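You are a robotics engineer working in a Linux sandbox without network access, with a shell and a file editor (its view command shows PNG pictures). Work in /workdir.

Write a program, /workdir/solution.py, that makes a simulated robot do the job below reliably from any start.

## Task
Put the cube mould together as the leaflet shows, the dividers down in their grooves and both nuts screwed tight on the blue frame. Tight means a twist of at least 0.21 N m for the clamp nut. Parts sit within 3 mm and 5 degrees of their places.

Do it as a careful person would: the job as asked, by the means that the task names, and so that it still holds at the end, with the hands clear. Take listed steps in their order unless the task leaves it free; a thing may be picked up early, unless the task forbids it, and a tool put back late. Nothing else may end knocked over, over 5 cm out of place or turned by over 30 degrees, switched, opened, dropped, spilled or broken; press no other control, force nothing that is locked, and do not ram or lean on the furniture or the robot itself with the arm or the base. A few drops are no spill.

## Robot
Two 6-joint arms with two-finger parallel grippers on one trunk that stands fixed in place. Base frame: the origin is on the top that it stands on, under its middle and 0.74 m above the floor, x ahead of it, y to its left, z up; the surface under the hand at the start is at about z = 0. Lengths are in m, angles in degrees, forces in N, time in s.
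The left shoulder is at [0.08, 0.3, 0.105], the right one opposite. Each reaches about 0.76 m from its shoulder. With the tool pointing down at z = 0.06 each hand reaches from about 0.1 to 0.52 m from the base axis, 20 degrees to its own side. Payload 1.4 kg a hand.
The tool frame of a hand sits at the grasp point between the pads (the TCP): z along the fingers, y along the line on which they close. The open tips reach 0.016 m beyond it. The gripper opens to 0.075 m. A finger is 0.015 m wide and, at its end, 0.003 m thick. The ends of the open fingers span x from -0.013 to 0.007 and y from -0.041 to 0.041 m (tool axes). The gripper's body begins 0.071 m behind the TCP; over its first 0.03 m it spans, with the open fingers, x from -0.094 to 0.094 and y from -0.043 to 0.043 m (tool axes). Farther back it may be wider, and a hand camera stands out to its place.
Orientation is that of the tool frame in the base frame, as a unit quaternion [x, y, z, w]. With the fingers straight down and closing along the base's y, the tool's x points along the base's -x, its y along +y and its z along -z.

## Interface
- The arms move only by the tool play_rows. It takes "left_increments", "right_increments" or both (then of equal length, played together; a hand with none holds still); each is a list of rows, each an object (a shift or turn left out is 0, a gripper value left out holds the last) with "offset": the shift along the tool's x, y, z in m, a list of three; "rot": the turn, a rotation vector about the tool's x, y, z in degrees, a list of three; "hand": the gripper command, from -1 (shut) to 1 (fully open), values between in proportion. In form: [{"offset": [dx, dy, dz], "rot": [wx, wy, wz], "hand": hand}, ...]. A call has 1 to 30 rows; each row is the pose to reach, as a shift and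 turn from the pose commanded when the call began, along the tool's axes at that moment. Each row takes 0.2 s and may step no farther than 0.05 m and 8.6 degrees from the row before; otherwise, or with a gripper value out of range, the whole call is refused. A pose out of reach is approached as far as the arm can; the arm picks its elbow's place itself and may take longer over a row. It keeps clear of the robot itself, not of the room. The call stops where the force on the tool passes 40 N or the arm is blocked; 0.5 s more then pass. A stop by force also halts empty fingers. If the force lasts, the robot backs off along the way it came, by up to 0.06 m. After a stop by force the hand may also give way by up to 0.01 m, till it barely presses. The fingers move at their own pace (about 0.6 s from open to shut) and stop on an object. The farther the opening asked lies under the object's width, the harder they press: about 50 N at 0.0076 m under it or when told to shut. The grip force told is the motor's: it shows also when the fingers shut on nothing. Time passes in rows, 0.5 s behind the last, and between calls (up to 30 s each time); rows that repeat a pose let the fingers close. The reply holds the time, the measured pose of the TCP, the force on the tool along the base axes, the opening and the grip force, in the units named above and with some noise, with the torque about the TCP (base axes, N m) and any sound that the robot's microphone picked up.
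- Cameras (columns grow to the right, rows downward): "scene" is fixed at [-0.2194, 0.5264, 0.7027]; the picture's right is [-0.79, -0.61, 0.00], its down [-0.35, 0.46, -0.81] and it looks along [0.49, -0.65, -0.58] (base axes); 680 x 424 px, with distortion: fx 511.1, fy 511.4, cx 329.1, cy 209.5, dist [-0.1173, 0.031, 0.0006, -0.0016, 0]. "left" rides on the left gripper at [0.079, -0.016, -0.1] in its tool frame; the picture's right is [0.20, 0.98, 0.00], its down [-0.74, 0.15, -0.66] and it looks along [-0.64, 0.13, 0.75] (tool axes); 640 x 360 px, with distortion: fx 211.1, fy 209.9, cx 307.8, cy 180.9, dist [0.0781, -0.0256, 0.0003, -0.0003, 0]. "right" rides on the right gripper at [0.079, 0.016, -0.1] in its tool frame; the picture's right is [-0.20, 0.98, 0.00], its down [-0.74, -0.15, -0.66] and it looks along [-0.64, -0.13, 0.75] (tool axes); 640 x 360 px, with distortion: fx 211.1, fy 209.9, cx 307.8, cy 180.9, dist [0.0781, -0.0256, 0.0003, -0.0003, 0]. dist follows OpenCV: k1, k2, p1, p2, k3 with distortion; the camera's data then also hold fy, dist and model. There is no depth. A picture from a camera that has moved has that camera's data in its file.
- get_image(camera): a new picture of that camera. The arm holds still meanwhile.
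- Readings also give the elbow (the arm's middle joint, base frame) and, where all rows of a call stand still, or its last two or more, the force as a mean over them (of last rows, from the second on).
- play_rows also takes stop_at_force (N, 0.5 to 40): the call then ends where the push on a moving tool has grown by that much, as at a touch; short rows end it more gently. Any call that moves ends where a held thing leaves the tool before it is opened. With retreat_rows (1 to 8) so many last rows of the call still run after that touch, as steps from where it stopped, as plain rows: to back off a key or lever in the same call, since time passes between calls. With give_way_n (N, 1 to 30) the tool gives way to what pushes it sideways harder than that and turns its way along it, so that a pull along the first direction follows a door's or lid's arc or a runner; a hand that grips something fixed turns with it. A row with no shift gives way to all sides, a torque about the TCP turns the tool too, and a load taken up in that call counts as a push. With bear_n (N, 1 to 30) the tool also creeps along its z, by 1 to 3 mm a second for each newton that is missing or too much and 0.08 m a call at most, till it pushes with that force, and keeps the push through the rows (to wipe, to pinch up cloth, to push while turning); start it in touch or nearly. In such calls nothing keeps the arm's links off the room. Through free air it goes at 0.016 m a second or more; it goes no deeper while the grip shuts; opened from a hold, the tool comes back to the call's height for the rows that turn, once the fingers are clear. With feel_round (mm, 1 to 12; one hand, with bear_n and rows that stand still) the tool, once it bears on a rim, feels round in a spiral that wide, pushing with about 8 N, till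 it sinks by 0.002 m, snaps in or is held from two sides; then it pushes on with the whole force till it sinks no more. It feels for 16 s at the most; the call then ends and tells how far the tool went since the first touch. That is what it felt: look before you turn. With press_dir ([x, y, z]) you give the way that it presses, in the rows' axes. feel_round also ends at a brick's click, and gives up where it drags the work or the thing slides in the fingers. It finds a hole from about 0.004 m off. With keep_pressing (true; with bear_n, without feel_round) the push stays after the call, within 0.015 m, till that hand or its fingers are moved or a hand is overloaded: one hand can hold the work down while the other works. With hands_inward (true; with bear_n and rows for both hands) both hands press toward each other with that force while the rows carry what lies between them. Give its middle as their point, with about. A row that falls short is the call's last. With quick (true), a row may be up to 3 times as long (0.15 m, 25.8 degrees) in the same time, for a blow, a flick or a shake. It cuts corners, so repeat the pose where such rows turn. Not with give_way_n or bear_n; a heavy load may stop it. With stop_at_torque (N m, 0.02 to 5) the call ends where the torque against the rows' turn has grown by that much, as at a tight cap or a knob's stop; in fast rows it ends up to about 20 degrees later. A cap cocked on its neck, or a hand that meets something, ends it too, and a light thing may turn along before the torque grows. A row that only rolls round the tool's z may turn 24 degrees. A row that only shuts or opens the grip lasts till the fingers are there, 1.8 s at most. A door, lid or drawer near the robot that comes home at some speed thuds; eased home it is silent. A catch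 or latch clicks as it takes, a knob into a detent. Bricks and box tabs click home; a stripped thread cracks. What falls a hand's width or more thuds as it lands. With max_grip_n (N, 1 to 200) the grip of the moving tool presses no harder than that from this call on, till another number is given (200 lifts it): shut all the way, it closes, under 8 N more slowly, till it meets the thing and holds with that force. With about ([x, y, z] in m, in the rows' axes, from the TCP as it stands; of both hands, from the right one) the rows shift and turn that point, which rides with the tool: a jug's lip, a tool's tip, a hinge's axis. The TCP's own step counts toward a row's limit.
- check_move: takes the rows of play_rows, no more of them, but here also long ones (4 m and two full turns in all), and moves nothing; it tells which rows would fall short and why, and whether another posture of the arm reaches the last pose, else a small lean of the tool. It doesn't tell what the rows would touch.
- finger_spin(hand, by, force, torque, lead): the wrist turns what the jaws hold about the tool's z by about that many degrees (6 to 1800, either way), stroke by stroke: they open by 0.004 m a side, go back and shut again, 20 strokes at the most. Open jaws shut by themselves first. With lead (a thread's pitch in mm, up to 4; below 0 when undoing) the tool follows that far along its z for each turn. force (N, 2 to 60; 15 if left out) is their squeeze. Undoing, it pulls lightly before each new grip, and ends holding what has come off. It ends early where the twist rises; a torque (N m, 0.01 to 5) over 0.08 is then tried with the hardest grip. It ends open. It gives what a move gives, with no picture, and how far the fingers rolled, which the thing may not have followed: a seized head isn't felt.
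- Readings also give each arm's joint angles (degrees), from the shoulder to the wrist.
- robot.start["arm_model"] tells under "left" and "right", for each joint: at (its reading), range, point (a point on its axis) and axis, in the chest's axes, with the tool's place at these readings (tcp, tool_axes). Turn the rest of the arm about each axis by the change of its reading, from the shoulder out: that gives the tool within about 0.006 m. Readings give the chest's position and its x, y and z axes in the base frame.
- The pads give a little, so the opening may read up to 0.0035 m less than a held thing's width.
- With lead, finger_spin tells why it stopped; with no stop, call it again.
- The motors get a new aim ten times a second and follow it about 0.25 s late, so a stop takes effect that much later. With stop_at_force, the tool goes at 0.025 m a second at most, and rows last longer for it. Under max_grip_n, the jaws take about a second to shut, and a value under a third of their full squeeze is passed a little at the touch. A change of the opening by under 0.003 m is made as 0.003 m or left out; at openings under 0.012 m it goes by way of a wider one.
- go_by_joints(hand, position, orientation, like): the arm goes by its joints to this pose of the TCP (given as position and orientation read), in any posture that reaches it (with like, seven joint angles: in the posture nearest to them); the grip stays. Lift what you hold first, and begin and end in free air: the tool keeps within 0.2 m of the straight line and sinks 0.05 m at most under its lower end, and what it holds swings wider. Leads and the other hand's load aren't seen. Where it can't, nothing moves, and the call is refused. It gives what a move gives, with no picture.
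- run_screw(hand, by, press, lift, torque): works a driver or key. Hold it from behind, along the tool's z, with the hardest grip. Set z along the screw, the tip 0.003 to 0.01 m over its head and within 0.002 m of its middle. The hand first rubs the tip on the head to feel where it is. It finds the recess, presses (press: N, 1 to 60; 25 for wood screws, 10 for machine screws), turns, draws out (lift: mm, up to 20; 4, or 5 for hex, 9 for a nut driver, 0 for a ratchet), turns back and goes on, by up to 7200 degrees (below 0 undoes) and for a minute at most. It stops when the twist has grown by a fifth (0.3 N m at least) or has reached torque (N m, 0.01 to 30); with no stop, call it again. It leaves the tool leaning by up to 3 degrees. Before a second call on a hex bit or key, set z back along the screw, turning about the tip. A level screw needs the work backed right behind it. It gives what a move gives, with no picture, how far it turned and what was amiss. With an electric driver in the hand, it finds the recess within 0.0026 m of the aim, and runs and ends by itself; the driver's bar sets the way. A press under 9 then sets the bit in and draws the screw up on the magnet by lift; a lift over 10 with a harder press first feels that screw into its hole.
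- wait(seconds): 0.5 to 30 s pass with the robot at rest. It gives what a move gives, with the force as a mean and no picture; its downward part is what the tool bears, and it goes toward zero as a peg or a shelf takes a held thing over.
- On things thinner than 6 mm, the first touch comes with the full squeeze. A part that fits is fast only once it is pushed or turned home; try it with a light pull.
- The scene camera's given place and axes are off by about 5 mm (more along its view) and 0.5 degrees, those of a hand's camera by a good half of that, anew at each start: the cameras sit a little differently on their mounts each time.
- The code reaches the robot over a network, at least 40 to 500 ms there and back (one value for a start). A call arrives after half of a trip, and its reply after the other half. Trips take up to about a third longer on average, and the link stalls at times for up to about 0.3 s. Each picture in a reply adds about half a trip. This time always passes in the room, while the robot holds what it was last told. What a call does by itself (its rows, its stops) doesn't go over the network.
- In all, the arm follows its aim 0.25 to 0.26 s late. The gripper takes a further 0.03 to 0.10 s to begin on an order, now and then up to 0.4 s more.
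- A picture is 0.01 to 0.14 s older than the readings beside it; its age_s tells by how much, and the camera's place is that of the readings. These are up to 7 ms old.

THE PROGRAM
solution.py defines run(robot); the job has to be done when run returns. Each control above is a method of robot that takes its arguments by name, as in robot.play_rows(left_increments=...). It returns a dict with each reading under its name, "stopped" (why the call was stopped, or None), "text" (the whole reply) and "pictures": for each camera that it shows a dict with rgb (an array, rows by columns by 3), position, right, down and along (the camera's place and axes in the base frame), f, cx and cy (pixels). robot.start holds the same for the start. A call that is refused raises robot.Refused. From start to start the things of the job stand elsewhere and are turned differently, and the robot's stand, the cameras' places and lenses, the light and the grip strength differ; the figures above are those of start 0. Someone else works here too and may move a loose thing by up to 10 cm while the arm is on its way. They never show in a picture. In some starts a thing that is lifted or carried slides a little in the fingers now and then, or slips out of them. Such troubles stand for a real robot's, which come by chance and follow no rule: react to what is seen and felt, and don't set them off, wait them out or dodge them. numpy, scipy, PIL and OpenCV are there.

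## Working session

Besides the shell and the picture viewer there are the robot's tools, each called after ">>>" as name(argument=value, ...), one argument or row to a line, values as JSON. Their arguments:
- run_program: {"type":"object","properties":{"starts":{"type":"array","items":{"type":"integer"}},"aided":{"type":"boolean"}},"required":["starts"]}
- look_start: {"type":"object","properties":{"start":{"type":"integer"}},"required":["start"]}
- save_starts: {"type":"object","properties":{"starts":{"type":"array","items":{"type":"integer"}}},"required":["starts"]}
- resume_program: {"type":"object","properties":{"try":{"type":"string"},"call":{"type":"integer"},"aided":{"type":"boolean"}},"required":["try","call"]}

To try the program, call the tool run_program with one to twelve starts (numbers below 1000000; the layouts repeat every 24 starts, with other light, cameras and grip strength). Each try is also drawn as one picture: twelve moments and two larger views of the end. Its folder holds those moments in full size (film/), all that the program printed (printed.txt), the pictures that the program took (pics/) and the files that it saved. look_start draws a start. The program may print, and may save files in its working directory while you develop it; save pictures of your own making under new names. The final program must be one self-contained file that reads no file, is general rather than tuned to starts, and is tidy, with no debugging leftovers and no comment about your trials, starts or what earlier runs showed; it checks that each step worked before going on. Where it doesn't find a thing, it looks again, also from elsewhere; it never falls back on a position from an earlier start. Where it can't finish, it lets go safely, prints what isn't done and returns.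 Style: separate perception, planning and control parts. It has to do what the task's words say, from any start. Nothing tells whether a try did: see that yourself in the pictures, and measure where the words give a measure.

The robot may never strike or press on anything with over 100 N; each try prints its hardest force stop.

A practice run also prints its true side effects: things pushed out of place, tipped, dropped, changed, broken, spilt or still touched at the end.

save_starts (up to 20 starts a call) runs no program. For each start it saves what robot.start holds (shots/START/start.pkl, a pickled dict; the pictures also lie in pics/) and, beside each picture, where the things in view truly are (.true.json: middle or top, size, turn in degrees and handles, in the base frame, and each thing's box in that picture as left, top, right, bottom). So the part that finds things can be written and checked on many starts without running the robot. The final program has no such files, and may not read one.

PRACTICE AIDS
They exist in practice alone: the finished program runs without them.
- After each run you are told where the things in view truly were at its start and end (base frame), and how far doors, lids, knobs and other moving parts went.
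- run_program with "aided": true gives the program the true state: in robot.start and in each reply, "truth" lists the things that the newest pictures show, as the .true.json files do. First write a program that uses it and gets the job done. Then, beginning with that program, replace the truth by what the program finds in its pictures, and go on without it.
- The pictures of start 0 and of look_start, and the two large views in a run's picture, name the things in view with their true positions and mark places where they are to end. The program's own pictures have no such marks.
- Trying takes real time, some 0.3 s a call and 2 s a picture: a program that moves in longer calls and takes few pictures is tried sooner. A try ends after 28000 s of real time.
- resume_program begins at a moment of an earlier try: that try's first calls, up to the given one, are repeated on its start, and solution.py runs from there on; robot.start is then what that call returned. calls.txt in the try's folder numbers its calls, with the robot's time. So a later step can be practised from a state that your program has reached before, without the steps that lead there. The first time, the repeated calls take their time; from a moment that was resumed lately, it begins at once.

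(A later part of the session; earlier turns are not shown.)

```bash
cd /workdir; cat src/e_planning.py
```

```text
# ======================================================================================
# Planning: free space and routes
# ======================================================================================

LIMIT_ROOM = 2.5 * DEG
FAR = 0.04
TRAVEL_ROOM = 0.014
SELF_ROOM = 0.004
OVERHANG = 0.09


def map_room(world, top):
    """Notes the table and the room that counts as free: a little beyond the table, and where the arms now are."""
    world.table = Solids([apply(top, prism(rectangle(*TABLE_SIZE), -1, 2))])
    outlines = [apply(top, prism(rectangle(*np.add(TABLE_SIZE, 2 * OVERHANG)), 0, 0))[:, :2]]
    outlines += [circle(radius + 0.04, x, y, 8) for side in SIDES
                 for x, y, _, radius in arm_balls(arm_frames(side, world.joints[side]))]
    world.room = Solids([prism(np.vstack(outlines), -1, 2)])
    world.parking = {side: parking_postures(world, side) for side in SIDES}


class Space:
    """What one arm, with a given opening and its load, has to keep clear of."""

    def __init__(self, world, side, gap, ignored=()):
        self.world, self.side = world, side
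        things = [thing for thing in world.things if thing not in ignored]
        self.bare_hand = hand_balls(side, gap)
        self.hand = np.vstack([self.bare_hand] + [moved_balls(world.local_pose(thing), thing.shape.balls)
                                                  for thing in things if thing.parent == side])
        obstacles = [(thing.shape.solids, world.pose(thing), np.clip(1.5 * world.doubt(thing.root, side) - 5 * MM, 0, 0.03))
                     for thing in things if thing.parent != side]
        obstacles += [(solids, np.eye(4), SELF_ROOM) for solids in (TRUNK, *PEDESTALS.values())]
        self.obstacles = [(solids, inverse(frame), margin) for solids, frame, margin in obstacles]
        self.lows = np.array([apply(frame, solids.corners).min(0) - FAR - margin for solids, frame, margin in obstacles])
        self.highs = np.array([apply(frame, solids.corners).max(0) + FAR + margin for solids, frame, margin in obstacles])
        other = other_side(side)
        self.other_arm = [arm_balls(world.true_frames(other, joints))
                          for joints in (world.parking[other][0], world.joints[other])]

    def clearance(self, joints, travelling=True):
        """The least distance of the arm from anything, up to FAR, and from postures that the robot has refused.

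        At work the hand may come close to the table, and the other arm is parked.
        """
        frames = self.world.true_frames(self.side, joints)
        hand, links = moved_balls(frames[-1], self.hand), link_balls(frames)
        least = min(FAR, (hand[:, 2] - hand[:, 3]).min() - (self.world.floor if travelling else -TRAVEL_ROOM))
        for rows in (hand, links):
            low, high = (rows[:, :3] - rows[:, 3:]).min(0), (rows[:, :3] + rows[:, 3:]).max(0)
            for index in np.flatnonzero(((low < self.highs) & (high > self.lows)).all(1)):
                solids, local, margin = self.obstacles[index]
                if rows is hand or solids is not PEDESTALS[self.side]:
                    least = solids.clearance(moved_balls(local, rows), least + margin) - margin
        coarse = np.vstack([hand[::4], links])
        return min(least, ball_gap(hand, links[:UPPER_ARM_BALLS]) - SELF_ROOM, 0.65 * self.read_gap(joints) - MM,
                   ball_gap(coarse, self.other_arm[travelling]) - 0.02, self.world.room.depth(coarse),
                   *(travel_length(joints, refused) - 0.015 for refused in self.world.refused[self.side]))

    def read_gap(self, joints):
        """The distance of the hand from the robot's body as the robot itself reckons it, from the motors."""
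        hand = moved_balls(arm_frames(self.side, joints)[-1], self.bare_hand)
        return min(solids.clearance(hand, 2 * FAR) for solids in (TRUNK, PEDESTALS[self.side]))

    def passable(self, start, end, rooms):
        """Whether the straight way in joint space is free; the room asked for may be less at its ends."""
        length = travel_length(start, end)
        count = int(length / 0.012) + 2
        for index in sorted(range(1, count), key=lambda index: -(index & -index)):
            share = index / count
            wanted = min(TRAVEL_ROOM, rooms[0] + 0.08 * share * length, rooms[1] + 0.08 * (1 - share) * length)
            if self.clearance(start + share * (end - start)) < wanted:
                return False
        return True

    def route(self, start, goal):
        """Joint angles to pass through from start to goal, or None. Two trees of free ways grow till they meet."""
        trees = [[([end], self.clearance(end) - 1.5 * MM)] for end in (start, goal)]
        if self.passable(start, goal, [tree[0][1] for tree in trees]):
            return [goal]
        for via in self.detours(start, goal):
            room = self.clearance(via)
            if room < TRAVEL_ROOM + 2 * MM:
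                continue
            ways = []
            for tree in trees:
                nearest = tree[:1] + sorted(tree[1:], key=lambda branch: travel_length(branch[0][-1], via))[:2]
                way = next((way + [via] for way, last in nearest if self.passable(way[-1], via, (last, room))), None)
                if way:
                    tree.append((way, room))
                    ways.append(way)
            if len(ways) == 2:
                return ways[0][1:] + ways[1][-2::-1]
        return None

    def detours(self, start, goal):
        """Postures above and nearer than the two ends, the shortest detours first, and then folded ones."""
        random = np.random.default_rng(0)
        vias = []
        for share in random.choice([0.0, 0.5, 1.0], 400):
            tool = arm_frames(self.side, start + share * (goal - start))[-1]
            outward = unit((tool[:3, 3] - FOOT[self.side]) * (1, 1, 0))
            size = random.uniform(0.1, 1)
            shift = Z * random.uniform(0.03, 0.16) - outward * random.uniform(0, 0.16) + random.normal(0, 0.025, 3)
            lean = np.cross(outward, Z) * random.uniform(-0.1, 0.6) + Z * random.normal(0, 0.4)
            via = arm_joints(self.side, pose(turn(lean * size ** 2) @ tool[:3, :3], tool[:3, 3] + shift * size))
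            if joint_room(via) > LIMIT_ROOM:
                vias.append(via)
        vias.sort(key=lambda via: travel_length(start, via) + travel_length(via, goal))
        high = [np.r_[folded(self.side, swing)[:5], roll] for swing in np.linspace(start[0], goal[0], 5)
                for roll in (start[5], goal[5], 0)]
        return vias[:50] + high + vias[50:]


def travel_length(start, end):
    """About how far the farthest part of the arm moves between two postures."""
    return np.linalg.norm((end - start) * (0.45, 0.4, 0.35, 0.25, 0.18, 0.14))


def folded(side, swing, lean=5 * DEG, out=0.2):
    """A posture with the hand high up and close to the arm's foot."""
    outward = turn(Z * swing)
    return arm_joints(side, pose(outward @ turn(-Y * lean) @ DOWN, FOOT[side] + outward @ (out, 0, 0.185)))


def parking_postures(world, side):
    """The postures in which an arm may wait, first those that are turned farthest from the work."""
    outward = np.sign(FOOT[side][1]) * DEG
    postures = [folded(side, 85 * outward, out=0.26)] + [folded(side, swing * outward) for swing in range(75, 0, -10)]
    return [joints for joints in postures if world.room.depth(arm_balls(arm_frames(side, joints))) > 0.005] + [folded(side, 0)]


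# ======================================================================================
# Planning: where to look from
# ======================================================================================

def viewpoints(world, side, points, distances, random):
    """Free postures from which the hand's camera sees the points, the most telling and nearest first."""
    middle, rated = points.mean(0), []
    swing = np.arctan2(*(middle - FOOT[side])[1::-1])
    mount = MOUNT[side]
    blockers = [(PALM, np.eye(4))] + [(FINGER, finger) for finger in finger_poses(world.gaps[side])]
    blockers += [(thing.shape.solids, world.local_pose(thing)) for thing in world.things if thing.parent == side]
    for _ in range(700):
        lean, yaw, roll = random.uniform((-10, -25, -115), (55, 25, 115)) * DEG
        rotation = turn(Z * swing) @ turn(-Y * lean) @ turn(X * yaw) @ turn(Z * roll) @ DOWN
        sight = mount[:3, :3] @ unit(np.array([random.uniform(-0.5, 0.5), random.uniform(-0.55, -0.3), 1]))
        distance = random.uniform(*distances)
        tool = pose(rotation, middle - rotation @ (mount[:3, 3] + sight * distance))
        joints = world.joints_for(side, tool)
        if joint_room(joints) < LIMIT_ROOM or tool[2, 3] < TIP + world.floor + 0.02:
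            continue
        local = apply(inverse(tool), points)
        seen = apply(inverse(mount), local)
        shown = (np.abs(seen[:, :2]) < seen[:, 2:] * (1.3, 0.76)).all(1)
        for solids, frame in blockers:
            shown &= ~solids.hide(apply(inverse(frame), local), apply(inverse(frame), mount[:3, 3]), 3 * MM)
        steepness = -(rotation @ sight)[2]
        rated.append((0.5 * travel_length(world.joints[side], joints) + distance - shown.mean() - 0.8 * steepness, joints))
    space = Space(world, side, world.gaps[side])
    return (joints for _, joints in sorted(rated, key=lambda entry: entry[0]) if space.clearance(joints) >= 0.02)


def nearest_side(position):
    return min(SIDES, key=lambda side: np.linalg.norm(position - FOOT[side]))


# ======================================================================================
# Planning: grasps and transfers
# ======================================================================================

class Grasp:
    """An arm's tool pose in the frame of a thing."""

    def __init__(self, side, tool, cost=0.0):
        self.side, self.tool, self.cost = side, tool, cost


def tool_at(spot, yaw, lean, lowest=1.5 * MM):
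    """The tool pose that has a spot between the pads, raised so that the fingers stay above the lowest level."""
    rotation = turn(Z * yaw * DEG) @ turn(Y * lean * DEG) @ DOWN
    tool = pose(rotation, spot + rotation[:, 0] * 3 * MM)
    return raised(tool, max(0.0, lowest - apply(tool, FINGER.corners)[:, 2].min()))


class Handling:
    """How a kind of thing is gripped: where on it, across which width, and how wide the fingers open.

    The thing is the same again when it is turned about z by the symmetry (in degrees).
    """

    def __init__(self, shape, spots, yaws, leans, symmetry, width, opening, release):
        self.width, self.opening, self.release = width, opening, release
        self.turns = [flat_pose(0, 0, yaw * DEG) for yaw in range(0, 360, symmetry)]
        tools = [(tool_at(spot, yaw, lean), cost + (lean / 20) ** 2)
                 for (*spot, cost), yaw, lean in itertools.product(spots, yaws, leans)]
        self.grasps = [Grasp(side, tool, cost) for tool, cost in sorted(tools, key=lambda entry: entry[1]) for side in SIDES
                       if shape.solids.clearance(moved_balls(tool, WRIST_BALLS), FAR) > 4 * MM]


LEANS = sorted(range(-54, 55, 6), key=abs)
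HANDLING = {
    WALL: Handling(WALL, [(x * MM, 0, 0.037, abs(x) / 10) for x in (0, 15, -15, 30, -30, 55, -55)], (0, 180), LEANS, 360,
                   WALL_WIDTH, 0.042, 0.028),
    DIVIDER: Handling(DIVIDER, [(0, y * MM, 0.048, abs(y) / 7) for y in (0, 7, -7)], [90], LEANS[:11], 180,
                      DIVIDER_THICK, 0.022, 0.014),
    FRAME: Handling(FRAME, [(0, 0.033, 0, 0)], (0, 180), LEANS[:15], 180, 0.016, 0.04, 0.026),
    NUT: Handling(NUT, [(0, 0, 0.02, 0)], [0], LEANS, 20, 2 * NUT_RADIUS, 0.052, 0.042),
}
LIFT, SAG = 0.042, 0.012


def reach_cost(world, side, tools):
    """Grows as these tool poses come near the ends of the arm's reach; infinite beyond."""
    room = np.inf
    for tool in tools:
        room = min(room, joint_room(world.joints_for(side, tool)))
        if room < 1.5 * DEG:
            return np.inf
    return 2 * max(0.0, 1 - room / (12 * DEG)) ** 3


def crowding_cost(space, tools):
    """Grows as the arm comes near other things at these tool poses; infinite where it would touch them."""
    least = min(space.clearance(space.world.joints_for(space.side, tool), travelling=False) for tool in tools)
    return np.inf if least < 0.5 * MM else 4 * max(0.0, 1 - least / 0.008) ** 3


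class Station:
    """A pose at which a thing is taken up or set down, relative to a parent, and the height to come from."""

    def __init__(self, planner, parent, local, gap, rise=LIFT):
        self.planner, self.parent, self.local, self.gap, self.rise = planner, parent, local, gap, rise
        self.frame = planner.world.pose(parent) @ local
        self.options, self.rating = functools.cache(self.options), functools.cache(self.rating)

    def tools(self, grasp, variant, heights):
        return [raised(self.frame @ variant @ grasp.tool, height) for height in heights]

    def options(self, grasp):
        """The reach costs of a grasp for the thing's equal turns that are in reach, the least first."""
        def cost(variant, heights):
            return reach_cost(self.planner.world, grasp.side, self.tools(grasp, variant, heights))
        costs = [(max(cost(variant, (self.rise, 0)), min(cost(variant, [self.rise + SAG]), 3)), variant)
                 for variant in self.planner.handling.turns]
        return sorted((entry for entry in costs if entry[0] < np.inf), key=lambda entry: entry[0])

    def bound(self, grasp):
        return self.options(grasp)[0][0] if self.options(grasp) else np.inf

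    def rating(self, grasp):
        """The whole cost of a grasp here, and the turn of the thing that goes with it."""
        best = np.inf, None
        for cost, variant in self.options(grasp):
            if cost < best[0]:
                cost += crowding_cost(self.planner.space(grasp.side, self.gap), self.tools(grasp, variant, np.linspace(0, self.rise, 3)))
                best = min(best, (cost, variant), key=lambda entry: entry[0])
        return best


class Transfer:
    """One arm's way of taking a thing from a station (None if it is in the hand) to another."""

    def __init__(self, thing, grasp, start, goal):
        self.thing, self.grasp, self.goal = thing, grasp, goal
        start_cost, self.start_turn = start.rating(grasp) if start else (0.0, None)
        goal_cost, self.goal_turn = goal.rating(grasp) if start_cost < np.inf else (np.inf, None)
        self.cost = grasp.cost + start_cost + goal_cost


def some_of(grasps):
    return list(itertools.islice(grasps, 16))


class Planner:
    """Plans how one thing gets to a goal, directly or by way of a free spot on the table."""

    def __init__(self, world, thing):
        self.world, self.thing, self.handling = world, thing, HANDLING[thing.shape]
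        self.space = functools.cache(lambda side, gap: Space(world, side, gap, [thing]))
        if thing.parent in SIDES:
            self.start, self.grasps = None, [Grasp(thing.parent, inverse(world.local_pose(thing)))]
        else:
            self.start = Station(self, thing.parent, world.local_pose(thing), self.handling.opening)
            self.grasps = self.handling.grasps

    def station(self, parent, local, rise=LIFT):
        return Station(self, parent, local, self.handling.release, rise)

    def between(self, grasps, start, goals):
        """The cheapest transfer from the start to one of the goals, or None."""
        best, least = None, np.inf
        for grasp, goal in itertools.product(grasps, goals):
            if grasp.cost < least and grasp.cost + goal.bound(grasp) + (start.bound(grasp) if start else 0) < least:
                transfer = Transfer(self.thing, grasp, start, goal)
                if transfer.cost < least:
                    best, least = transfer, transfer.cost
        return best

    def direct(self, goals):
        return self.between(self.grasps, self.start, goals)

    def staged(self, goals, most=np.inf):
        """The first of two transfers that cost less than the most, or None."""
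        onward = some_of(grasp for grasp in self.handling.grasps if any(goal.rating(grasp)[0] < np.inf for goal in goals))
        grasps = some_of(grasp for grasp in self.grasps if not self.start or self.start.rating(grasp)[0] < np.inf)
        best, found = None, 0
        for frame in self.free_spots() if onward and grasps else []:
            first = self.between(grasps, self.start, [self.station(None, frame)])
            second = first and self.between(onward, Station(self, None, frame, self.handling.opening), goals)
            if second and first.cost + second.cost < most:
                best, most = first, first.cost + second.cost
            found += bool(second)
            if found >= 25:
                break
        return best

    def free_spots(self):
        """Poses on the table with room round them, in a mixed order."""
        random, shape, table = np.random.default_rng(0), self.thing.shape, self.world.table
        obstacles = self.space(SIDES[0], self.handling.opening).obstacles
        low, high = table.low[:2], table.high[:2]
        for x, y, yaw in random.uniform((*low, -np.pi), (*high, np.pi), (8000, 3)):
            frame = flat_pose(x, y, yaw)
            if min(np.hypot(*(frame[:2, 3] - FOOT[side][:2])) for side in SIDES) > 0.45:
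                continue
            if table.depth(balls(apply(frame, shape.solids.corners))) < 0.08:
                continue
            if all(solids.clearance(moved_balls(local @ frame, shape.balls), FAR) > 0.022 for solids, local, _ in obstacles):
                yield frame


def plan_next(world, things, parent, places):
    """The transfer to begin with, to get the things to the places, and its place (None for the table)."""
    planners = [Planner(world, thing) for thing in things]
    goals = [[planner.station(parent, place.local, place.approach) for place in places] for planner in planners]
    direct = [[planner.direct([goal]) for goal in row] for planner, row in zip(planners, goals)]
    costs = np.array([[min(transfer.cost, 8.0) if transfer else 8.0 for transfer in row] for row in direct])
    for row, column in sorted(zip(*linear_sum_assignment(costs)), key=lambda pair: costs[pair]):
        transfer = direct[row][column]
        if costs[row, column] > 2.5 and (things[row].shape is not DIVIDER or not transfer):
            staging = planners[row].staged(goals[row], transfer.cost - 1.5 if transfer else np.inf)
            if staging:
                return staging, None
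        if transfer:
            return transfer, places[column]
    return None, None


def plan_strokes(world, nut, seat, step):
    """The arm that can turn a nut farthest in one stroke, and its tool poses in the frame of the nut's seat."""
    best, count = (0.0, None, []), round(2 * np.pi / step)
    spaces = {side: Space(world, side, HANDLING[NUT].release, [nut]) for side in SIDES}
    for lean, side in itertools.product(LEANS, SIDES):
        if 1 - abs(lean) / 60 < best[0]:
            break
        tools = [flat_pose(0, 0, -index * step) @ tool_at(Z * 0.02, 0, lean, 4 * MM) for index in range(count)]
        free = [reach_cost(world, side, [seat @ tool]) < 0.8 and crowding_cost(spaces[side], [seat @ tool]) < 2
                for tool in tools]
        for first in (index for index in range(count) if free[index] and not free[index - 1]):
            length = next(length for length in range(count) if not free[(first + length) % count])
            stroke = [tools[(first + index) % count] for index in range(length)]
            merit = min(length * step / (230 * DEG), 1) * (1 - abs(lean) / 60)
            if merit > best[0] and length >= 6 and stroke_entry(world, side, seat, stroke) is not None:
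                best = merit, side, stroke
    return best[1:]


def stroke_entry(world, side, seat, stroke):
    """The index of the first tool pose of a stroke that the hand can come down to from above, or None."""
    space = Space(world, side, HANDLING[NUT].release)
    for index, tool in enumerate(stroke):
        hover = raised(seat @ tool, 0.03)
        if reach_cost(world, side, [hover]) < np.inf and crowding_cost(space, [hover]) < 0.5:
            return index
    return None
```

```bash
cd /workdir; cat src/f_arm.py; sed -n 1,220p src/g_job.py
```

```text
# ======================================================================================
# Control: one arm
# ======================================================================================

ROW_SHIFT, ROW_TURN, MOST_ROWS = 0.04, 8 * DEG, 30
SIDEWAYS = np.array([1, 1, 0, 0, 0, 1])
MOST_SAG = spread(15, 5)


class Trouble(Exception):
    """A step did not go as planned."""


class NoRoute(Trouble):
    """An arm has no free way to where it should go."""


class OutOfReach(Trouble):
    """An arm cannot take a posture that was planned."""


class Failure(Exception):
    """The job cannot be finished."""


class Arm:
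    """Moves one arm. It keeps the pose last commanded (the aim), which has to lead the soft arm by its sag."""

    def __init__(self, robot, world, side):
        self.robot, self.world, self.side = robot, world, side
        self.skew, self.sag = np.zeros(6), np.zeros(6)
        self.note(robot.start)
        self.aim = self.measured

    def note(self, reply):
        self.measured = pose(Rotation.from_quat(reply[f"{self.side}_orientation"]).as_matrix(),
                             reply[f"{self.side}_position"])
        self.force = np.array(reply[f"{self.side}_ft_force"])
        self.moment = np.array(reply[f"{self.side}_moment"])
        self.world.gaps[self.side] = reply[f"{self.side}_finger_gap"]
        self.world.note_joints(self.side, arm_joints(self.side, self.measured) + self.skew)

    @property
    def gap(self):
        return self.world.gaps[self.side]

    @property
    def joints(self):
        return self.world.joints[self.side]

    @property
    def tool(self):
        """Where the tool really is."""
        return self.world.pose(self.side)

    @property
    def load(self):
        """The thing in the hand, or None."""
        return next((thing for thing in self.world.things if thing.parent == self.side), None)

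    @property
    def load_gone(self):
        return self.load is not None and self.gap < HANDLING[self.load.shape].width - 4 * MM

    def tool_for(self, frame):
        """The tool pose that has the thing in the hand at this pose."""
        return frame @ inverse(self.world.local_pose(self.load))

    def look(self):
        view = self.world.view(self.side, self.robot.get_image(camera=self.side)["pictures"][self.side])
        self.skew = view.joints - arm_joints(self.side, self.measured)
        return view

    def play(self, aims, opening=None, **options):
        """Goes through the aims, one to a row, with rows in between where a step is too long."""
        aims = [aim for start, end in itertools.pairwise([self.aim] + aims) for aim in line(start, end, ROW_SHIFT)]
        grip = {} if opening is None else {"hand": float(np.clip(2 * opening / FULL_GAP - 1, -1, 1))}
        for first in range(0, len(aims), MOST_ROWS):
            batch = aims[first:first + MOST_ROWS]
            steps = [inverse(self.aim) @ aim for aim in batch]
            rows = [{"offset": step[:3, 3].tolist(), "rot": (turn_of(step) / DEG).tolist(), **grip} for step in steps]
            reply = self.robot.play_rows(**{f"{self.side}_increments": rows}, **options)
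            self.note(reply)
            self.aim = batch[-1]
            if reply["stopped"]:
                self.aim = self.measured
                raise Trouble(f"the {self.side} arm was stopped: {reply['stopped']}")
            if "out of reach" in reply["text"]:
                self.aim, refused = self.measured, arm_joints(self.side, aims[-1])
                self.world.refused[self.side] += [joints for joints in (self.joints, refused) if joints is not None]
                raise OutOfReach(f"the {self.side} arm fell short of its way")
            if self.load_gone:
                raise Trouble(f"the {self.load.shape.name} is no longer in the hand")

    def grip(self, opening, **options):
        self.play([self.aim] * 4, opening, **options)

    def aim_at(self, joints):
        """The aim for a posture; it leads by as much of the sag as stays within reach."""
        tool = arm_frames(self.side, np.clip(joints - self.skew, JOINT_LOW, JOINT_HIGH))[-1]
        aims = (displaced(tool, share * self.sag) for share in (1, 0.75, 0.5, 0.25))
        return next((aim for aim in aims if joint_room(arm_joints(self.side, aim)) > 0), tool)

    def aim_for(self, tool):
        """The aim that brings the tool really to this pose."""
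        joints = self.world.joints_for(self.side, tool)
        if joint_room(joints) < 0.5 * DEG:
            raise OutOfReach(f"the {self.side} arm cannot reach there")
        return self.aim_at(joints)

    def follow(self, route, opening=None):
        """Goes through postures, straight in joint space, easing into each."""
        aims, start = [self.aim], self.joints
        for end in route:
            count = int(travel_length(start, end) / 0.004) + 2
            fine = [self.aim_at(joints) for joints in np.linspace(start, end, count)]
            for index, (here, ahead) in enumerate(itertools.pairwise(fine)):
                shift, angle = separation(aims[-1], ahead)
                easing = min(1.0, (0.25 if end is route[-1] else 0.45) + 0.05 * (count - index))
                if shift > ROW_SHIFT * easing or angle > ROW_TURN * easing:
                    aims.append(here)
            aims.append(fine[-1])
            start = end
        self.play(aims[1:] + aims[-1:], opening)

    def travel(self, postures, opening=None):
        """Goes to the first of some postures to which there is a free route."""
        self.get_clear()
        space = Space(self.world, self.side, max(self.gap, opening or 0))
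        postures = (joints for joints in postures if joint_room(joints) > 0 and space.clearance(joints) > -3 * MM)
        for joints in itertools.islice(postures, 4):
            route = space.route(self.joints, joints)
            if route:
                return self.follow(route, opening)
        raise NoRoute(f"the {self.side} arm has no free route")

    def rise(self, height):
        """Goes straight up, as far as it can."""
        tools = [raised(self.tool, share * height) for share in np.arange(1, 0, -0.125)]
        with contextlib.suppress(OutOfReach):
            self.trace([tool for tool in tools if joint_room(self.world.joints_for(self.side, tool)) > DEG][:1])

    def get_clear(self):
        """Goes straight up until neither the hand nor its load is close to anything, if that helps."""
        space = Space(self.world, self.side, self.gap)
        for height in np.arange(0, 0.09, 0.01):
            joints = self.world.joints_for(self.side, raised(self.tool, height))
            if joint_room(joints) > DEG and space.clearance(joints) > 5 * MM:
                if height:
                    self.rise(height + 0.004)
                return

    def trace(self, tools, step=0.01, opening=None, **options):
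        """Takes the tool straight through these true poses."""
        aims = [self.aim] + [self.aim_for(tool) for tool in tools]
        aims = [aim for start, end in itertools.pairwise(aims) for aim in line(start, end, step)]
        self.play(aims + (aims[-1:] or [self.aim]), opening, **options)

    def allow_for_miss(self, tool, gain=0.8):
        """Takes the tool's miss of this pose into the sag."""
        self.sag = np.clip(self.sag + gain * offset(tool, self.tool), -MOST_SAG, MOST_SAG)

    def settle(self, tools, tolerance=1.2 * MM, tries=3, step=0.01):
        """Goes through poses in free air and corrects the aim until the tool is really at the last."""
        self.trace(tools, step)
        for _ in range(tries):
            shift, angle = separation(self.tool, tools[-1])
            if shift + 0.03 * angle < tolerance:
                break
            self.allow_for_miss(tools[-1])
            self.trace(tools[-1:])

    def relax(self):
        """Stops pushing or carrying: the aim goes to where the arm is."""
        self.sag = np.zeros(6)
        self.play(line(self.aim, self.measured, 0.006))


def line(start, end, step):
    """Poses along the straight way between two poses, without the first."""
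    shift, angle = separation(start, end)
    count = int(max(shift / step, angle / min(ROW_TURN, step * 5))) + 1
    return [blend(start, end, (index + 1) / count) for index in range(count)]


# ======================================================================================
# Control: keeping track of the things
# ======================================================================================

class Scout:
    """Moves the cameras so as to find the things, to keep their poses known and to calibrate the arms."""

    def __init__(self, robot):
        self.robot, self.world, self.random = robot, World(), np.random.default_rng(1)
        world = self.world
        self.arms = {side: Arm(robot, world, side) for side in SIDES}
        self.leaflet, self.base, _, self.holder, *_ = map(world.add, (LEAFLET, BASE, FRAME, HOLDER, WALL, WALL, NUT, NUT))
        for x in SLOTS:
            world.put(world.add(DIVIDER), self.holder, flat_pose(x, 0, 0, SLOT_FLOOR), spread((0.5, 1.5, 0.2), (0.3, 1.5, 1)))
        self.examined = set()

    @property
    def missing(self):
        return [thing for thing in self.world.listed if thing.lost]

    def park(self, side):
        arm = self.arms[side]
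        if travel_length(arm.joints, self.world.parking[side][0]) > 0.03:
            arm.travel(self.world.parking[side], None if arm.load else FULL_GAP)

    def visit(self, side, postures, opening=None):
        """Takes one arm to one of the postures, with the other one out of the way."""
        self.park(other_side(side))
        self.arms[side].travel(postures, opening)
        return self.arms[side]

    def view_of(self, points, sides, distances):
        """A picture of some points from the first arm that can take one, or None."""
        for side, farther in itertools.product(sides, (0.0, 0.12)):
            self.park(other_side(side))
            postures = viewpoints(self.world, side, points, np.add(distances, farther), self.random)
            try:
                return self.visit(side, postures).look()
            except NoRoute:
                continue
        return None

    def outline(self, thing):
        return apply(self.world.pose(thing), some(thing.shape.edges[:, :3], 30))

    def survey(self):
        """Finds all things and calibrates both arms."""
        world = self.world
        world.floor = STUD_TOP
        view = world.view("scene", self.robot.start["pictures"]["scene"])
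        spot(world, view, self.leaflet)
        map_room(world, find_table(world, view))
        for side, arm in self.arms.items():
            arm.rise(0.03)
            arm.follow([folded(side, arm.joints[0])])
        self.search([self.leaflet, self.base])
        if self.base.lost:
            raise Failure("the mould base is not to be seen")
        world.floor = WALL_TOP
        for side in SIDES:
            self.calibrate(side)
        self.search(self.missing)
        self.examine()

    def calibrate(self, side):
        """Looks at the base from unlike postures, which shows how the arm's joints and camera really sit."""
        world, visited = self.world, []
        self.park(other_side(side))
        for count in range(4):
            postures = []
            for distances in ((0.16, 0.3), (0.25, 0.38), (0.35, 0.55))[count == 0:]:
                postures = postures or list(itertools.islice(
                    viewpoints(world, side, self.outline(self.base), distances, self.random), 12))
            if visited:
                postures.sort(key=lambda joints: -min(np.abs(joints - seen) @ (1, 1, 1, 1, 2, 1) for seen in visited))
            view = self.visit(side, postures).look()
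            visited.append(view.joints)
            self.check_base(view, widest=35 if count < 2 else 12)
            world.observe_fingers(view)
            if count >= 2:
                self.take_stock(view)

    def check_base(self, view, others=(), widest=12):
        """Fits the base with what is on it, and other things, to a picture. Finds the base anew if it has been moved."""
        world, before, was = self.world, self.world.snapshot(), self.world.pose(self.base)
        matches = world.observe(view, [*others, *world.family(self.base)], widest)
        if refuted(matches[len(others):]):
            world.restore(before)
            if not spot(world, view, self.base, was):
                self.search([self.base])
            if others:
                raise Trouble("the mould base is not where it was")
        return matches[:len(others)]

    def take_stock(self, view):
        """Looks for the missing things in a picture, and takes a good look at those that it shows well."""
        world = self.world
        for thing in self.missing:
            spot(world, view, thing)
        for thing in world.things if view.camera in SIDES else []:
            if thing.parent is None and thing is not self.base and thing not in self.examined and well_seen(world, view, thing):
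                before = world.snapshot()
                if spot(world, view, thing, world.pose(thing)):
                    self.examined.add(thing)
                else:
                    world.restore(before)

    def examine(self):
        """Takes a near look at each thing that has only been seen from afar."""
        world = self.world
        for _ in range(16):
            things = [thing for thing in world.things if thing.parent is None and thing not in self.examined | {self.base}]
            if not things:
                break
            thing = min(things, key=lambda thing: world.pose(thing)[1, 3])
            side = nearest_side(world.pose(thing)[:3, 3])
            view = self.view_of(self.outline(thing), (side, other_side(side)), (0.17, 0.3))
            self.examined.add(thing)
            if view:
                before = world.snapshot()
                if spot(world, view, thing, world.pose(thing)):
                    self.take_stock(view)
                elif thing is self.leaflet:
                    world.restore(before)
                else:
                    self.examined.remove(thing)
                    self.search([thing])
        world.floor = 0.0

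    def search(self, wanted):
        """Looks for lost things from the scene camera and then patch by patch from the hands, near ones first."""
        world, floor = self.world, self.world.floor
        if not wanted:
            return
        self.examined -= set(wanted)
        for arm in self.arms.values():
            arm.rise(np.clip(WALL_TOP + 0.02 + TIP - arm.tool[2, 3], 0, None))
        world.floor = max(floor, WALL_TOP)
        for side in SIDES:
            self.park(side)
        views = [world.view("scene", self.robot.get_image(camera="scene")["pictures"]["scene"])]
        self.take_stock(views[0])
        for swing, side in itertools.product((0, -35, 35), SIDES):
            if self.leaflet in wanted and self.leaflet.lost:
                with contextlib.suppress(NoRoute):
                    views.append(self.visit(side, [folded(side, swing * DEG, 20 * DEG)]).look())
                    self.take_stock(views[-1])
        for _ in range(2):
            patches = PATCHES[world.table.distance(balls(PATCHES.mean(1))) < -0.02]
            while True:
                sought = [thing for thing in wanted if thing.lost and thing is not self.leaflet]
                for view in views if sought else []:
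                    patches = patches[~Overview(world, view).shows(patches)]
                if not sought or not len(patches):
                    break
                last = sought[0].local[:2, 3] if sought[0].local[:2, 3].any() else (0.3, 0.0)
                index = np.linalg.norm(patches.mean(1) - last, axis=1).argmin()
                points, patches = np.c_[patches[index], np.zeros(patches.shape[1])], np.delete(patches, index, axis=0)
                views = [view for view in [self.view_of(points, [nearest_side(points.mean(0))], (0.24, 0.36))] if view]
                for view in views:
                    self.take_stock(view)
        world.floor = floor


# ======================================================================================
# Control: the job
# ======================================================================================

GRIPPED = spread((1.3, 0.12, 0.8), (0.2, 1, 0.2))
IN_HAND = spread((3, 0.03, 3), (0.05, 5, 0.05))
SETTLED = spread((0.4, 0.4, 0.25), (0.3, 0.2, 0.3))
UNSETTLED = spread((0.5, 0.5, 3), (1.5, 1.5, 0.4))
STROKE_STEP = 4 * DEG
TIGHT = 0.21


class Place:
    """Where on the base a part belongs, and how far above that its feet first meet their guides."""

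    def __init__(self, shape, local, guided, feet, sway):
        self.shape, self.local, self.guided, self.feet, self.sway = shape, local, guided, np.array(feet), sway
        self.approach = guided + (0.018 if shape is DIVIDER else 0.014)
        self.thing = None


def mould_places():
    """The places in the order of the leaflet's steps."""
    def ends(x, y=0):
        return (x, y, 0), (-x, -y, 0)
    return [[Place(WALL, flat_pose(0, y, yaw, PLATE), PIN_TOP - PLATE, ends(PIN_X), (2, 1.5, 0.5))
             for y, yaw in ((PIN_Y, 0), (-PIN_Y, np.pi))],
            [Place(DIVIDER, flat_pose(x, 0, 0, PLATE), WALL_HEIGHT, ends(0, DIVIDER_WIDTH / 2), (2, 1.2, 0.7)) for x in GROOVES],
            [Place(FRAME, flat_pose(0, 0, 0, WALL_TOP), STUD_TOP - WALL_TOP, ends(STUD_X), (1.5, 1.5, 0.5))],
            [Place(NUT, flat_pose(x, 0, 0, THREAD_START), STUD_TOP - THREAD_START, ends(0), (1.5, 1.5, 3))
             for x in (-STUD_X, STUD_X)]]


class Job(Scout):
    """Puts the mould together."""

    def __init__(self, robot):
        super().__init__(robot)
        self.steps, self.twists = mould_places(), {}

    def work(self):
        self.survey()
        for places in self.steps:
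            for _ in places:
                self.persist(lambda: self.mount_one(places), 8)
        self.clamp([place.thing for place in self.steps[-1]])

    def persist(self, action, tries):
        """Repeats an action until it reports success, and clears up after each trouble."""
        reason = "it did not get done"
        for _ in range(tries):
            try:
                self.recover()
                if action():
                    return
            except Trouble as trouble:
```

```bash
cd /workdir; sed -n 221,560p src/g_job.py
```

```text
                reason = str(trouble)
                print(f"Trouble: {reason}")
                self.back_off()
        raise Failure(reason)

    def back_off(self):
        """Takes the hands up from their work, and notes a thing that is no longer in a hand."""
        for arm in self.arms.values():
            if arm.load_gone:
                self.lose(arm.load)
            with contextlib.suppress(Trouble):
                if not arm.load and arm.gap < HANDLING[NUT].release:
                    arm.grip(arm.gap + 0.012)
                if arm.tool[2, 3] < 0.13:
                    arm.rise(0.05)

    def lose(self, thing):
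        """Notes that a thing is no longer known to be where it was."""
        thing.parent, thing.local, thing.lost = None, self.world.pose(thing), True

    def recover(self):
        """Finds what has been lost since the survey."""
        if self.missing:
            self.search(self.missing)
            self.examine()
        for thing in self.missing:
            if thing is not self.leaflet:
                raise Failure(f"a {thing.shape.name} is not to be seen")

    def mount_one(self, places):
        """Does one transfer toward filling these places. Tells whether it filled one."""
        mounted = [place.thing for place in places]
        things = [thing for thing in self.world.things if thing.shape is places[0].shape and thing not in mounted]
        things = [thing for thing in things if thing.parent in SIDES] or things
        transfer, place = plan_next(self.world, things, self.base, [place for place in places if not place.thing])
        if transfer is None:
            raise Trouble(f"no way was found to bring a {places[0].shape.name} to its place")
        arm = self.arms[transfer.grasp.side]
        if not arm.load:
            self.take_up(arm, transfer)
        if place is None:
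            self.set_down(arm, transfer.goal.local @ transfer.goal_turn)
        else:
            self.put_in(arm, place, transfer.goal_turn)
        return place is not None

    def take_up(self, arm, transfer):
        """Makes sure where a thing is, grips it and lifts it."""
        world, thing, handling = self.world, transfer.thing, HANDLING[transfer.thing.shape]

        def grasp():
            return world.pose(thing) @ transfer.start_turn @ transfer.grasp.tool
        planned, root = grasp(), thing.root
        self.visit(arm.side, [world.joints_for(arm.side, raised(planned, LIFT))], handling.opening)
        if root is self.base:
            world.loosen(thing, spread(1, 2))
            if refuted(self.check_base(arm.look(), [thing])):
                self.lose(thing)
        else:
            spot(world, arm.look(), root, world.pose(root))
        shift, angle = separation(grasp(), planned)
        if root.lost or thing.lost or shift > 0.008 or angle > 5 * DEG:
            raise Trouble(f"the {root.shape.name} is not where it was")
        arm.settle([raised(grasp(), LIFT - 0.006)], 2 * MM, 1)
        arm.trace([raised(grasp(), 0.004)])
        if arm.tool[2, 3] > grasp()[2, 3] + 0.012:
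            raise Trouble(f"the fingers do not get round the {thing.shape.name}")
        arm.settle([grasp()], 1.5 * MM, 2)
        arm.grip(0)
        if abs(arm.gap - handling.width) > 2.5 * MM:
            arm.grip(handling.opening)
            raise Trouble(f"the {thing.shape.name} was not gripped")
        miss = inverse(grasp()) @ arm.tool
        sliding = np.r_[miss[:3, 3], turn_of(miss)] * (1, 0, 1, 0, 1, 0)
        world.put(thing, arm.side, inverse(transfer.grasp.tool @ nudge(sliding)), GRIPPED)
        arm.sag = np.zeros(6)
        lifted = raised(arm.tool, LIFT)
        arm.trace([lifted])
        arm.allow_for_miss(lifted)
        arm.trace([lifted])

    def check_load(self, arm, sigma):
        """Looks how the thing lies in the hand, and where the base is. Tells whether the thing could be made out."""
        view, was = arm.look(), self.world.pose(self.base)
        if not fit_load(self.world, view, arm.load, sigma):
            return False
        self.check_base(view, widest=22)
        if separation(self.world.pose(self.base), was)[0] > 0.008 or self.base.lost:
            raise Trouble("the mould base is not where it was")
        return True

    def set_down(self, arm, frame):
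        """Sets the thing in the hand down on the table."""
        world, thing = self.world, arm.load
        self.visit(arm.side, [world.joints_for(arm.side, arm.tool_for(raised(frame, LIFT)))])
        self.check_load(arm, IN_HAND)
        arm.settle([arm.tool_for(raised(frame, 0.012))], 2 * MM, 2)
        self.press_down(arm, frame)
        self.let_go(arm, None, flat_pose(*world.pose(thing)[:2, 3], yaw_of(world.pose(thing))), resting(2, 2))
        if not spot(world, arm.look(), thing, world.pose(thing)):
            raise Trouble(f"the {thing.shape.name} did not stay where it was set down")

    def press_down(self, arm, frame):
        """Lowers the thing in the hand until it rests at this pose, with a light push."""
        arm.trace([arm.tool_for(raised(frame, -0.0045 - max(arm.sag[2], 0)))], 0.004)

    def let_go(self, arm, parent, local, sigma):
        thing = arm.load
        arm.relax()
        arm.grip(HANDLING[thing.shape].release)
        self.world.put(thing, parent, local, sigma)
        arm.rise(LIFT)

    def put_in(self, arm, place, variant):
        """Brings the thing in the hand to its place on the base, lets go and checks that it sits there."""
        world, thing = self.world, arm.load

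        def local():
            return (self.groove_pose(place) if thing.shape is DIVIDER else place.local) @ variant

        def goal(height=0.0):
            return raised(world.pose(self.base) @ local(), height)
        lead_in = self.lead_into_grooves if thing.shape is DIVIDER else self.lead_over_pegs
        for attempt in range(4):
            if attempt == 2 or world.doubt(self.base, arm.side) > 1.5 * MM:
                self.check_base(self.view_of(self.outline(self.base), [arm.side], (0.16, 0.3)) or arm.look())
            if attempt != 1:
                self.visit(arm.side, [world.joints_for(arm.side, arm.tool_for(goal(place.approach)))])
            if self.check_load(arm, IN_HAND) and lead_in(arm, place, goal, attempt) and self.push_home(arm, place, goal):
                break
            arm.settle([arm.tool_for(goal(place.approach))], 2 * MM, 1, 0.005)
        else:
            self.unload(arm)
            raise Trouble(f"the {thing.shape.name} does not go into its place")
        self.let_go(arm, self.base, local(), UNSETTLED)
        world.loosen(self.base, resting(0.3, 0.2) * SIDEWAYS)
        view = arm.look()
        if not self.sits(thing, view):
            view = self.view_of(self.outline(thing), (arm.side, other_side(arm.side)), (0.13, 0.22))
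            if not view or not self.sits(thing, view):
                self.check_base(view or arm.look(), [thing])
                raise Trouble(f"the {thing.shape.name} does not sit in its place")
        world.put(thing, self.base, thing.local, SETTLED)
        self.check_base(view)
        place.thing = thing

    def sits(self, thing, view):
        """Whether a picture shows a thing level and at the height that it should have."""
        before = self.world.snapshot()
        matches = self.check_base(view, [thing])
        miss = self.world.value(thing)
        self.world.restore(before)
        return not refuted(matches) and -4 * MM < miss[2] < 2.5 * MM and np.linalg.norm(miss[3:5]) < 3 * DEG

    def groove_pose(self, place):
        """The pose of a divider between the grooves as the walls really stand."""
        walls = [self.world.local_pose(wall.thing) for wall in self.steps[0]]
        left, right = (apply(wall, (place.local[0, 3] * np.sign(wall[0, 0]), -GROOVE_DEPTH, WALL_HEIGHT)) for wall in walls)
        return flat_pose(*(left + right)[:2] / 2, np.arctan2(right[0] - left[0], left[1] - right[1]), PLATE)

    def depths(self, arm, feet, level):
        """How far these points of the thing in the hand are below a level."""
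        return level - apply(self.world.pose(arm.load), feet)[:, 2]

    def work_in(self, arm, entry, feet, level, sway, sizes=(0, 1, 1.3, 1.6, 2, 2.4)):
        """Bears lightly toward the entry pose and sways wider and wider, until the feet are below the level."""
        phases = np.arange(1, 17) * np.pi / 4
        for count, size in enumerate(sizes):
            sways = np.c_[np.sin(phases), np.cos(phases) * (-1) ** count, np.sin(1.5 * phases)] * sway * (MM, MM, DEG) * size
            frames = [displaced(entry, np.r_[turn(Z * yaw_of(entry)) @ (x, y, 0), 0, 0, yaw]) for x, y, yaw in sways if size]
            arm.trace([arm.tool_for(frame) for frame in frames + [entry]], 0.004 if size else 0.002)
            if self.depths(arm, feet, level).min() > 0:
                return True
            arm.allow_for_miss(arm.tool_for(entry), 0.6 * SIDEWAYS)
        return False

    def lead_over_pegs(self, arm, place, goal, attempt):
        """Gets the holes of a wall, the frame or a nut over their pins or studs."""
        arm.settle([arm.tool_for(goal(place.guided + 0.005))])
        self.check_load(arm, IN_HAND / 3)
        arm.settle([arm.tool_for(goal(place.guided + 0.004))], 1.2 * MM, 2)
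        return self.work_in(arm, goal(place.guided - 0.008), place.feet, goal(place.guided - 0.0025)[2, 3], place.sway,
                            (0, 1, 1.3, 1.6, 2, 2.4)[attempt > 0:])

    def lead_into_grooves(self, arm, place, goal, attempt):
        """Gets one lower corner of a divider into its groove, and then the other."""
        def tilted(sign, outward, height, tilt):
            return goal() @ nudge(np.r_[0, sign * outward, WALL_HEIGHT + height, -sign * tilt * DEG, 0, 0], sign * place.feet[0])

        def cost(sign):
            tools = [arm.tool_for(tilted(sign, 0, height, 12)) for height in (0.008, -0.008)]
            reach = reach_cost(self.world, arm.side, tools)
            return reach + (crowding_cost(Space(self.world, arm.side, arm.gap, [arm.load]), tools) if reach < np.inf else 0)
        signs = sorted((1, -1), key=cost)
        sign = signs[attempt % 2 if cost(signs[1]) < np.inf else 0]
        arm.settle([arm.tool_for(tilted(sign, -0.0015, 0.005, 12))])
        self.check_load(arm, IN_HAND / 3)
        arm.settle([arm.tool_for(tilted(sign, -0.0015, 0.004, 12))], 1.2 * MM, 2)
        if not self.work_in(arm, tilted(sign, -0.0015, -0.007, 12), [sign * place.feet[0]], WALL_TOP - 0.002, (2, 0, 0)):
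            return False
        arm.trace([arm.tool_for(tilted(sign, 0.0005, -0.008, 11)), arm.tool_for(tilted(sign, 0.001, -0.009, 6))], 0.003)
        if not self.work_in(arm, tilted(sign, 0.001, -0.0125, 4), place.feet, WALL_TOP - 0.002, place.sway):
            return False
        arm.trace([arm.tool_for(goal(WALL_HEIGHT - 0.018))], 0.003)
        return True

    def push_home(self, arm, place, goal):
        """Makes sure that the thing in the hand is in its guides, and lowers it bit by bit all the way."""
        seen = self.check_load(arm, IN_HAND * (0.2, 1, 0.5, 1, 1, 1))
        if not seen or self.depths(arm, place.feet, goal(place.guided)[2, 3]).min() < 1.5 * MM:
            return False
        middle = [place.feet.mean(0)]
        while (height := -self.depths(arm, middle, goal()[2, 3])[0]) > 0.006:
            if not self.work_in(arm, goal(height - 0.01), middle, goal(height - 0.003)[2, 3], place.sway, (0, 0.6, 1, 1.4)):
                return False
        self.press_down(arm, goal())
        return True

    def clamp(self, nuts):
        """Screws the nuts down. Neither is tightened before both are near the frame, or it would tip the frame."""
        for nut, gap in zip(nuts, (0.6 * MM, 0.1 * MM)):
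            self.persist(lambda: self.run_down(nut, gap), 4)
        for nut in nuts * 2:
            self.persist(lambda: self.tighten(nut), 4)

    def seat_of(self, nut):
        return self.world.pose(self.base) @ flat_pose(nut.local[0, 3], 0, 0, FRAME_TOP)

    def reach_for(self, nut):
        """Brings an open hand round a nut on its stud. Returns the arm and the tool poses of its stroke."""
        world = self.world
        side, stroke = plan_strokes(world, nut, self.seat_of(nut), STROKE_STEP)
        if side is None:
            raise Trouble("no way was found to turn a nut")
        arm = self.arms[side]
        if np.linalg.norm(arm.tool[:3, 3] - self.seat_of(nut)[:3, 3]) > 0.032:
            entry = stroke[stroke_entry(world, side, self.seat_of(nut), stroke)]
            self.leave_nuts()
            self.visit(side, [world.joints_for(side, raised(self.seat_of(nut) @ entry, 0.03))], HANDLING[NUT].release)
            if refuted(self.check_base(arm.look(), [nut])):
                raise Trouble("a nut is not on its stud")
            arm.settle([raised(self.seat_of(nut) @ entry, 0.026)], 2 * MM, 1)
            arm.settle([self.seat_of(nut) @ entry], 1.5 * MM, 2)
        return arm, stroke

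    def leave_nuts(self):
        for arm in self.arms.values():
            if arm.tool[2, 3] < FRAME_TOP + 0.035:
                arm.rise(0.03)

    def regrip(self, arm, nut, stroke):
        """Turns the open hand back to the start of its stroke and grips the nut. Returns the stroke's true poses."""
        tools = [self.seat_of(nut) @ tool for tool in stroke]
        here = np.argmin([separation(tool, arm.tool)[1] for tool in tools])
        arm.settle(tools[here:0:-1] + tools[:1], 1.8 * MM, 2, ROW_SHIFT)
        arm.grip(0)
        if abs(arm.gap - HANDLING[NUT].width) > 2.5 * MM:
            raise Trouble("a nut was not gripped")
        return tools

    def run_down(self, nut, gap):
        """Turns a nut until it is this far above the frame. Tells whether a look bears that out."""
        world = self.world
        arm, stroke = self.reach_for(nut)
        for count in itertools.count():
            steps = min(int((nut.local[2, 3] - FRAME_TOP - gap) / THREAD_PITCH * 2 * np.pi / STROKE_STEP), len(stroke) - 1)
            if steps < 5:
                break
            arm.trace(self.regrip(arm, nut, stroke)[:steps + 1], ROW_SHIFT)
            nut.local = raised(nut.local, -steps * STROKE_STEP * THREAD_PITCH / (2 * np.pi))
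            arm.grip(HANDLING[NUT].release)
            if count % 3 == 0:
                self.check_base(arm.look(), [nut])
        before = world.snapshot()
        world.loosen(nut, spread((0, 0, 3), 0))
        self.check_base(arm.look(), [nut])
        height = world.local_pose(nut)[2, 3]
        world.restore(before)
        if height > nut.local[2, 3] + 2 * MM:
            nut.local = raised(nut.local, height - nut.local[2, 3] - MM)
            return False
        return True

    def tighten(self, nut):
        """Turns a nut on until the fingers slip on it. Tells whether the twist was well beyond tight."""
        arm, stroke = self.reach_for(nut)
        resisted = nut in self.twists
        for _ in range(int(3 * np.pi / STROKE_STEP / len(stroke)) + 1):
            tools, twists = self.regrip(arm, nut, stroke), []
            index = 0
            while index < len(tools) - 1 and len(twists) < 16:
                ahead = tools[index + 1:index + (2 if resisted else 9)]
                arm.trace(ahead, ROW_SHIFT)
                index += len(ahead)
                resisted = resisted or arm.moment[2] > 0.16
                twists += [arm.moment[2]] * bool(resisted)
            arm.play(line(arm.aim, displaced(arm.measured, arm.sag), 0.006))
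            arm.grip(HANDLING[NUT].release)
            if len(twists) > 1 and sorted(twists)[-2] > TIGHT + 0.09:
                self.twists[nut] = sorted(twists)[-2]
                return True
        return False

    def finish(self):
        """Puts down what is in a hand, takes the hands clear and says what is not done."""
        for arm in self.arms.values():
            with contextlib.suppress(Trouble):
                if arm.load:
                    self.unload(arm)
        with contextlib.suppress(Trouble):
            self.leave_nuts()
        for side in SIDES:
            with contextlib.suppress(Trouble):
                self.park(side)
        undone = [f"a {place.shape.name} is not in its place" for places in self.steps for place in places if not place.thing]
        undone += ["a nut is not tight" for place in self.steps[-1] if place.thing and place.thing not in self.twists]
        print("Not done: " + "; ".join(undone) if undone else "The mould is assembled.")

    def unload(self, arm):
        planner = Planner(self.world, arm.load)
        transfers = (planner.direct([planner.station(None, frame)]) for frame in planner.free_spots())
        transfer = next((transfer for transfer in transfers if transfer), None)
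        if transfer:
            self.set_down(arm, transfer.goal.local @ transfer.goal_turn)


def run(robot):
    job = Job(robot)
    try:
        job.work()
    except (Failure, Trouble, robot.Refused) as reason:
        print(f"Giving up: {reason}")
    job.finish()
```

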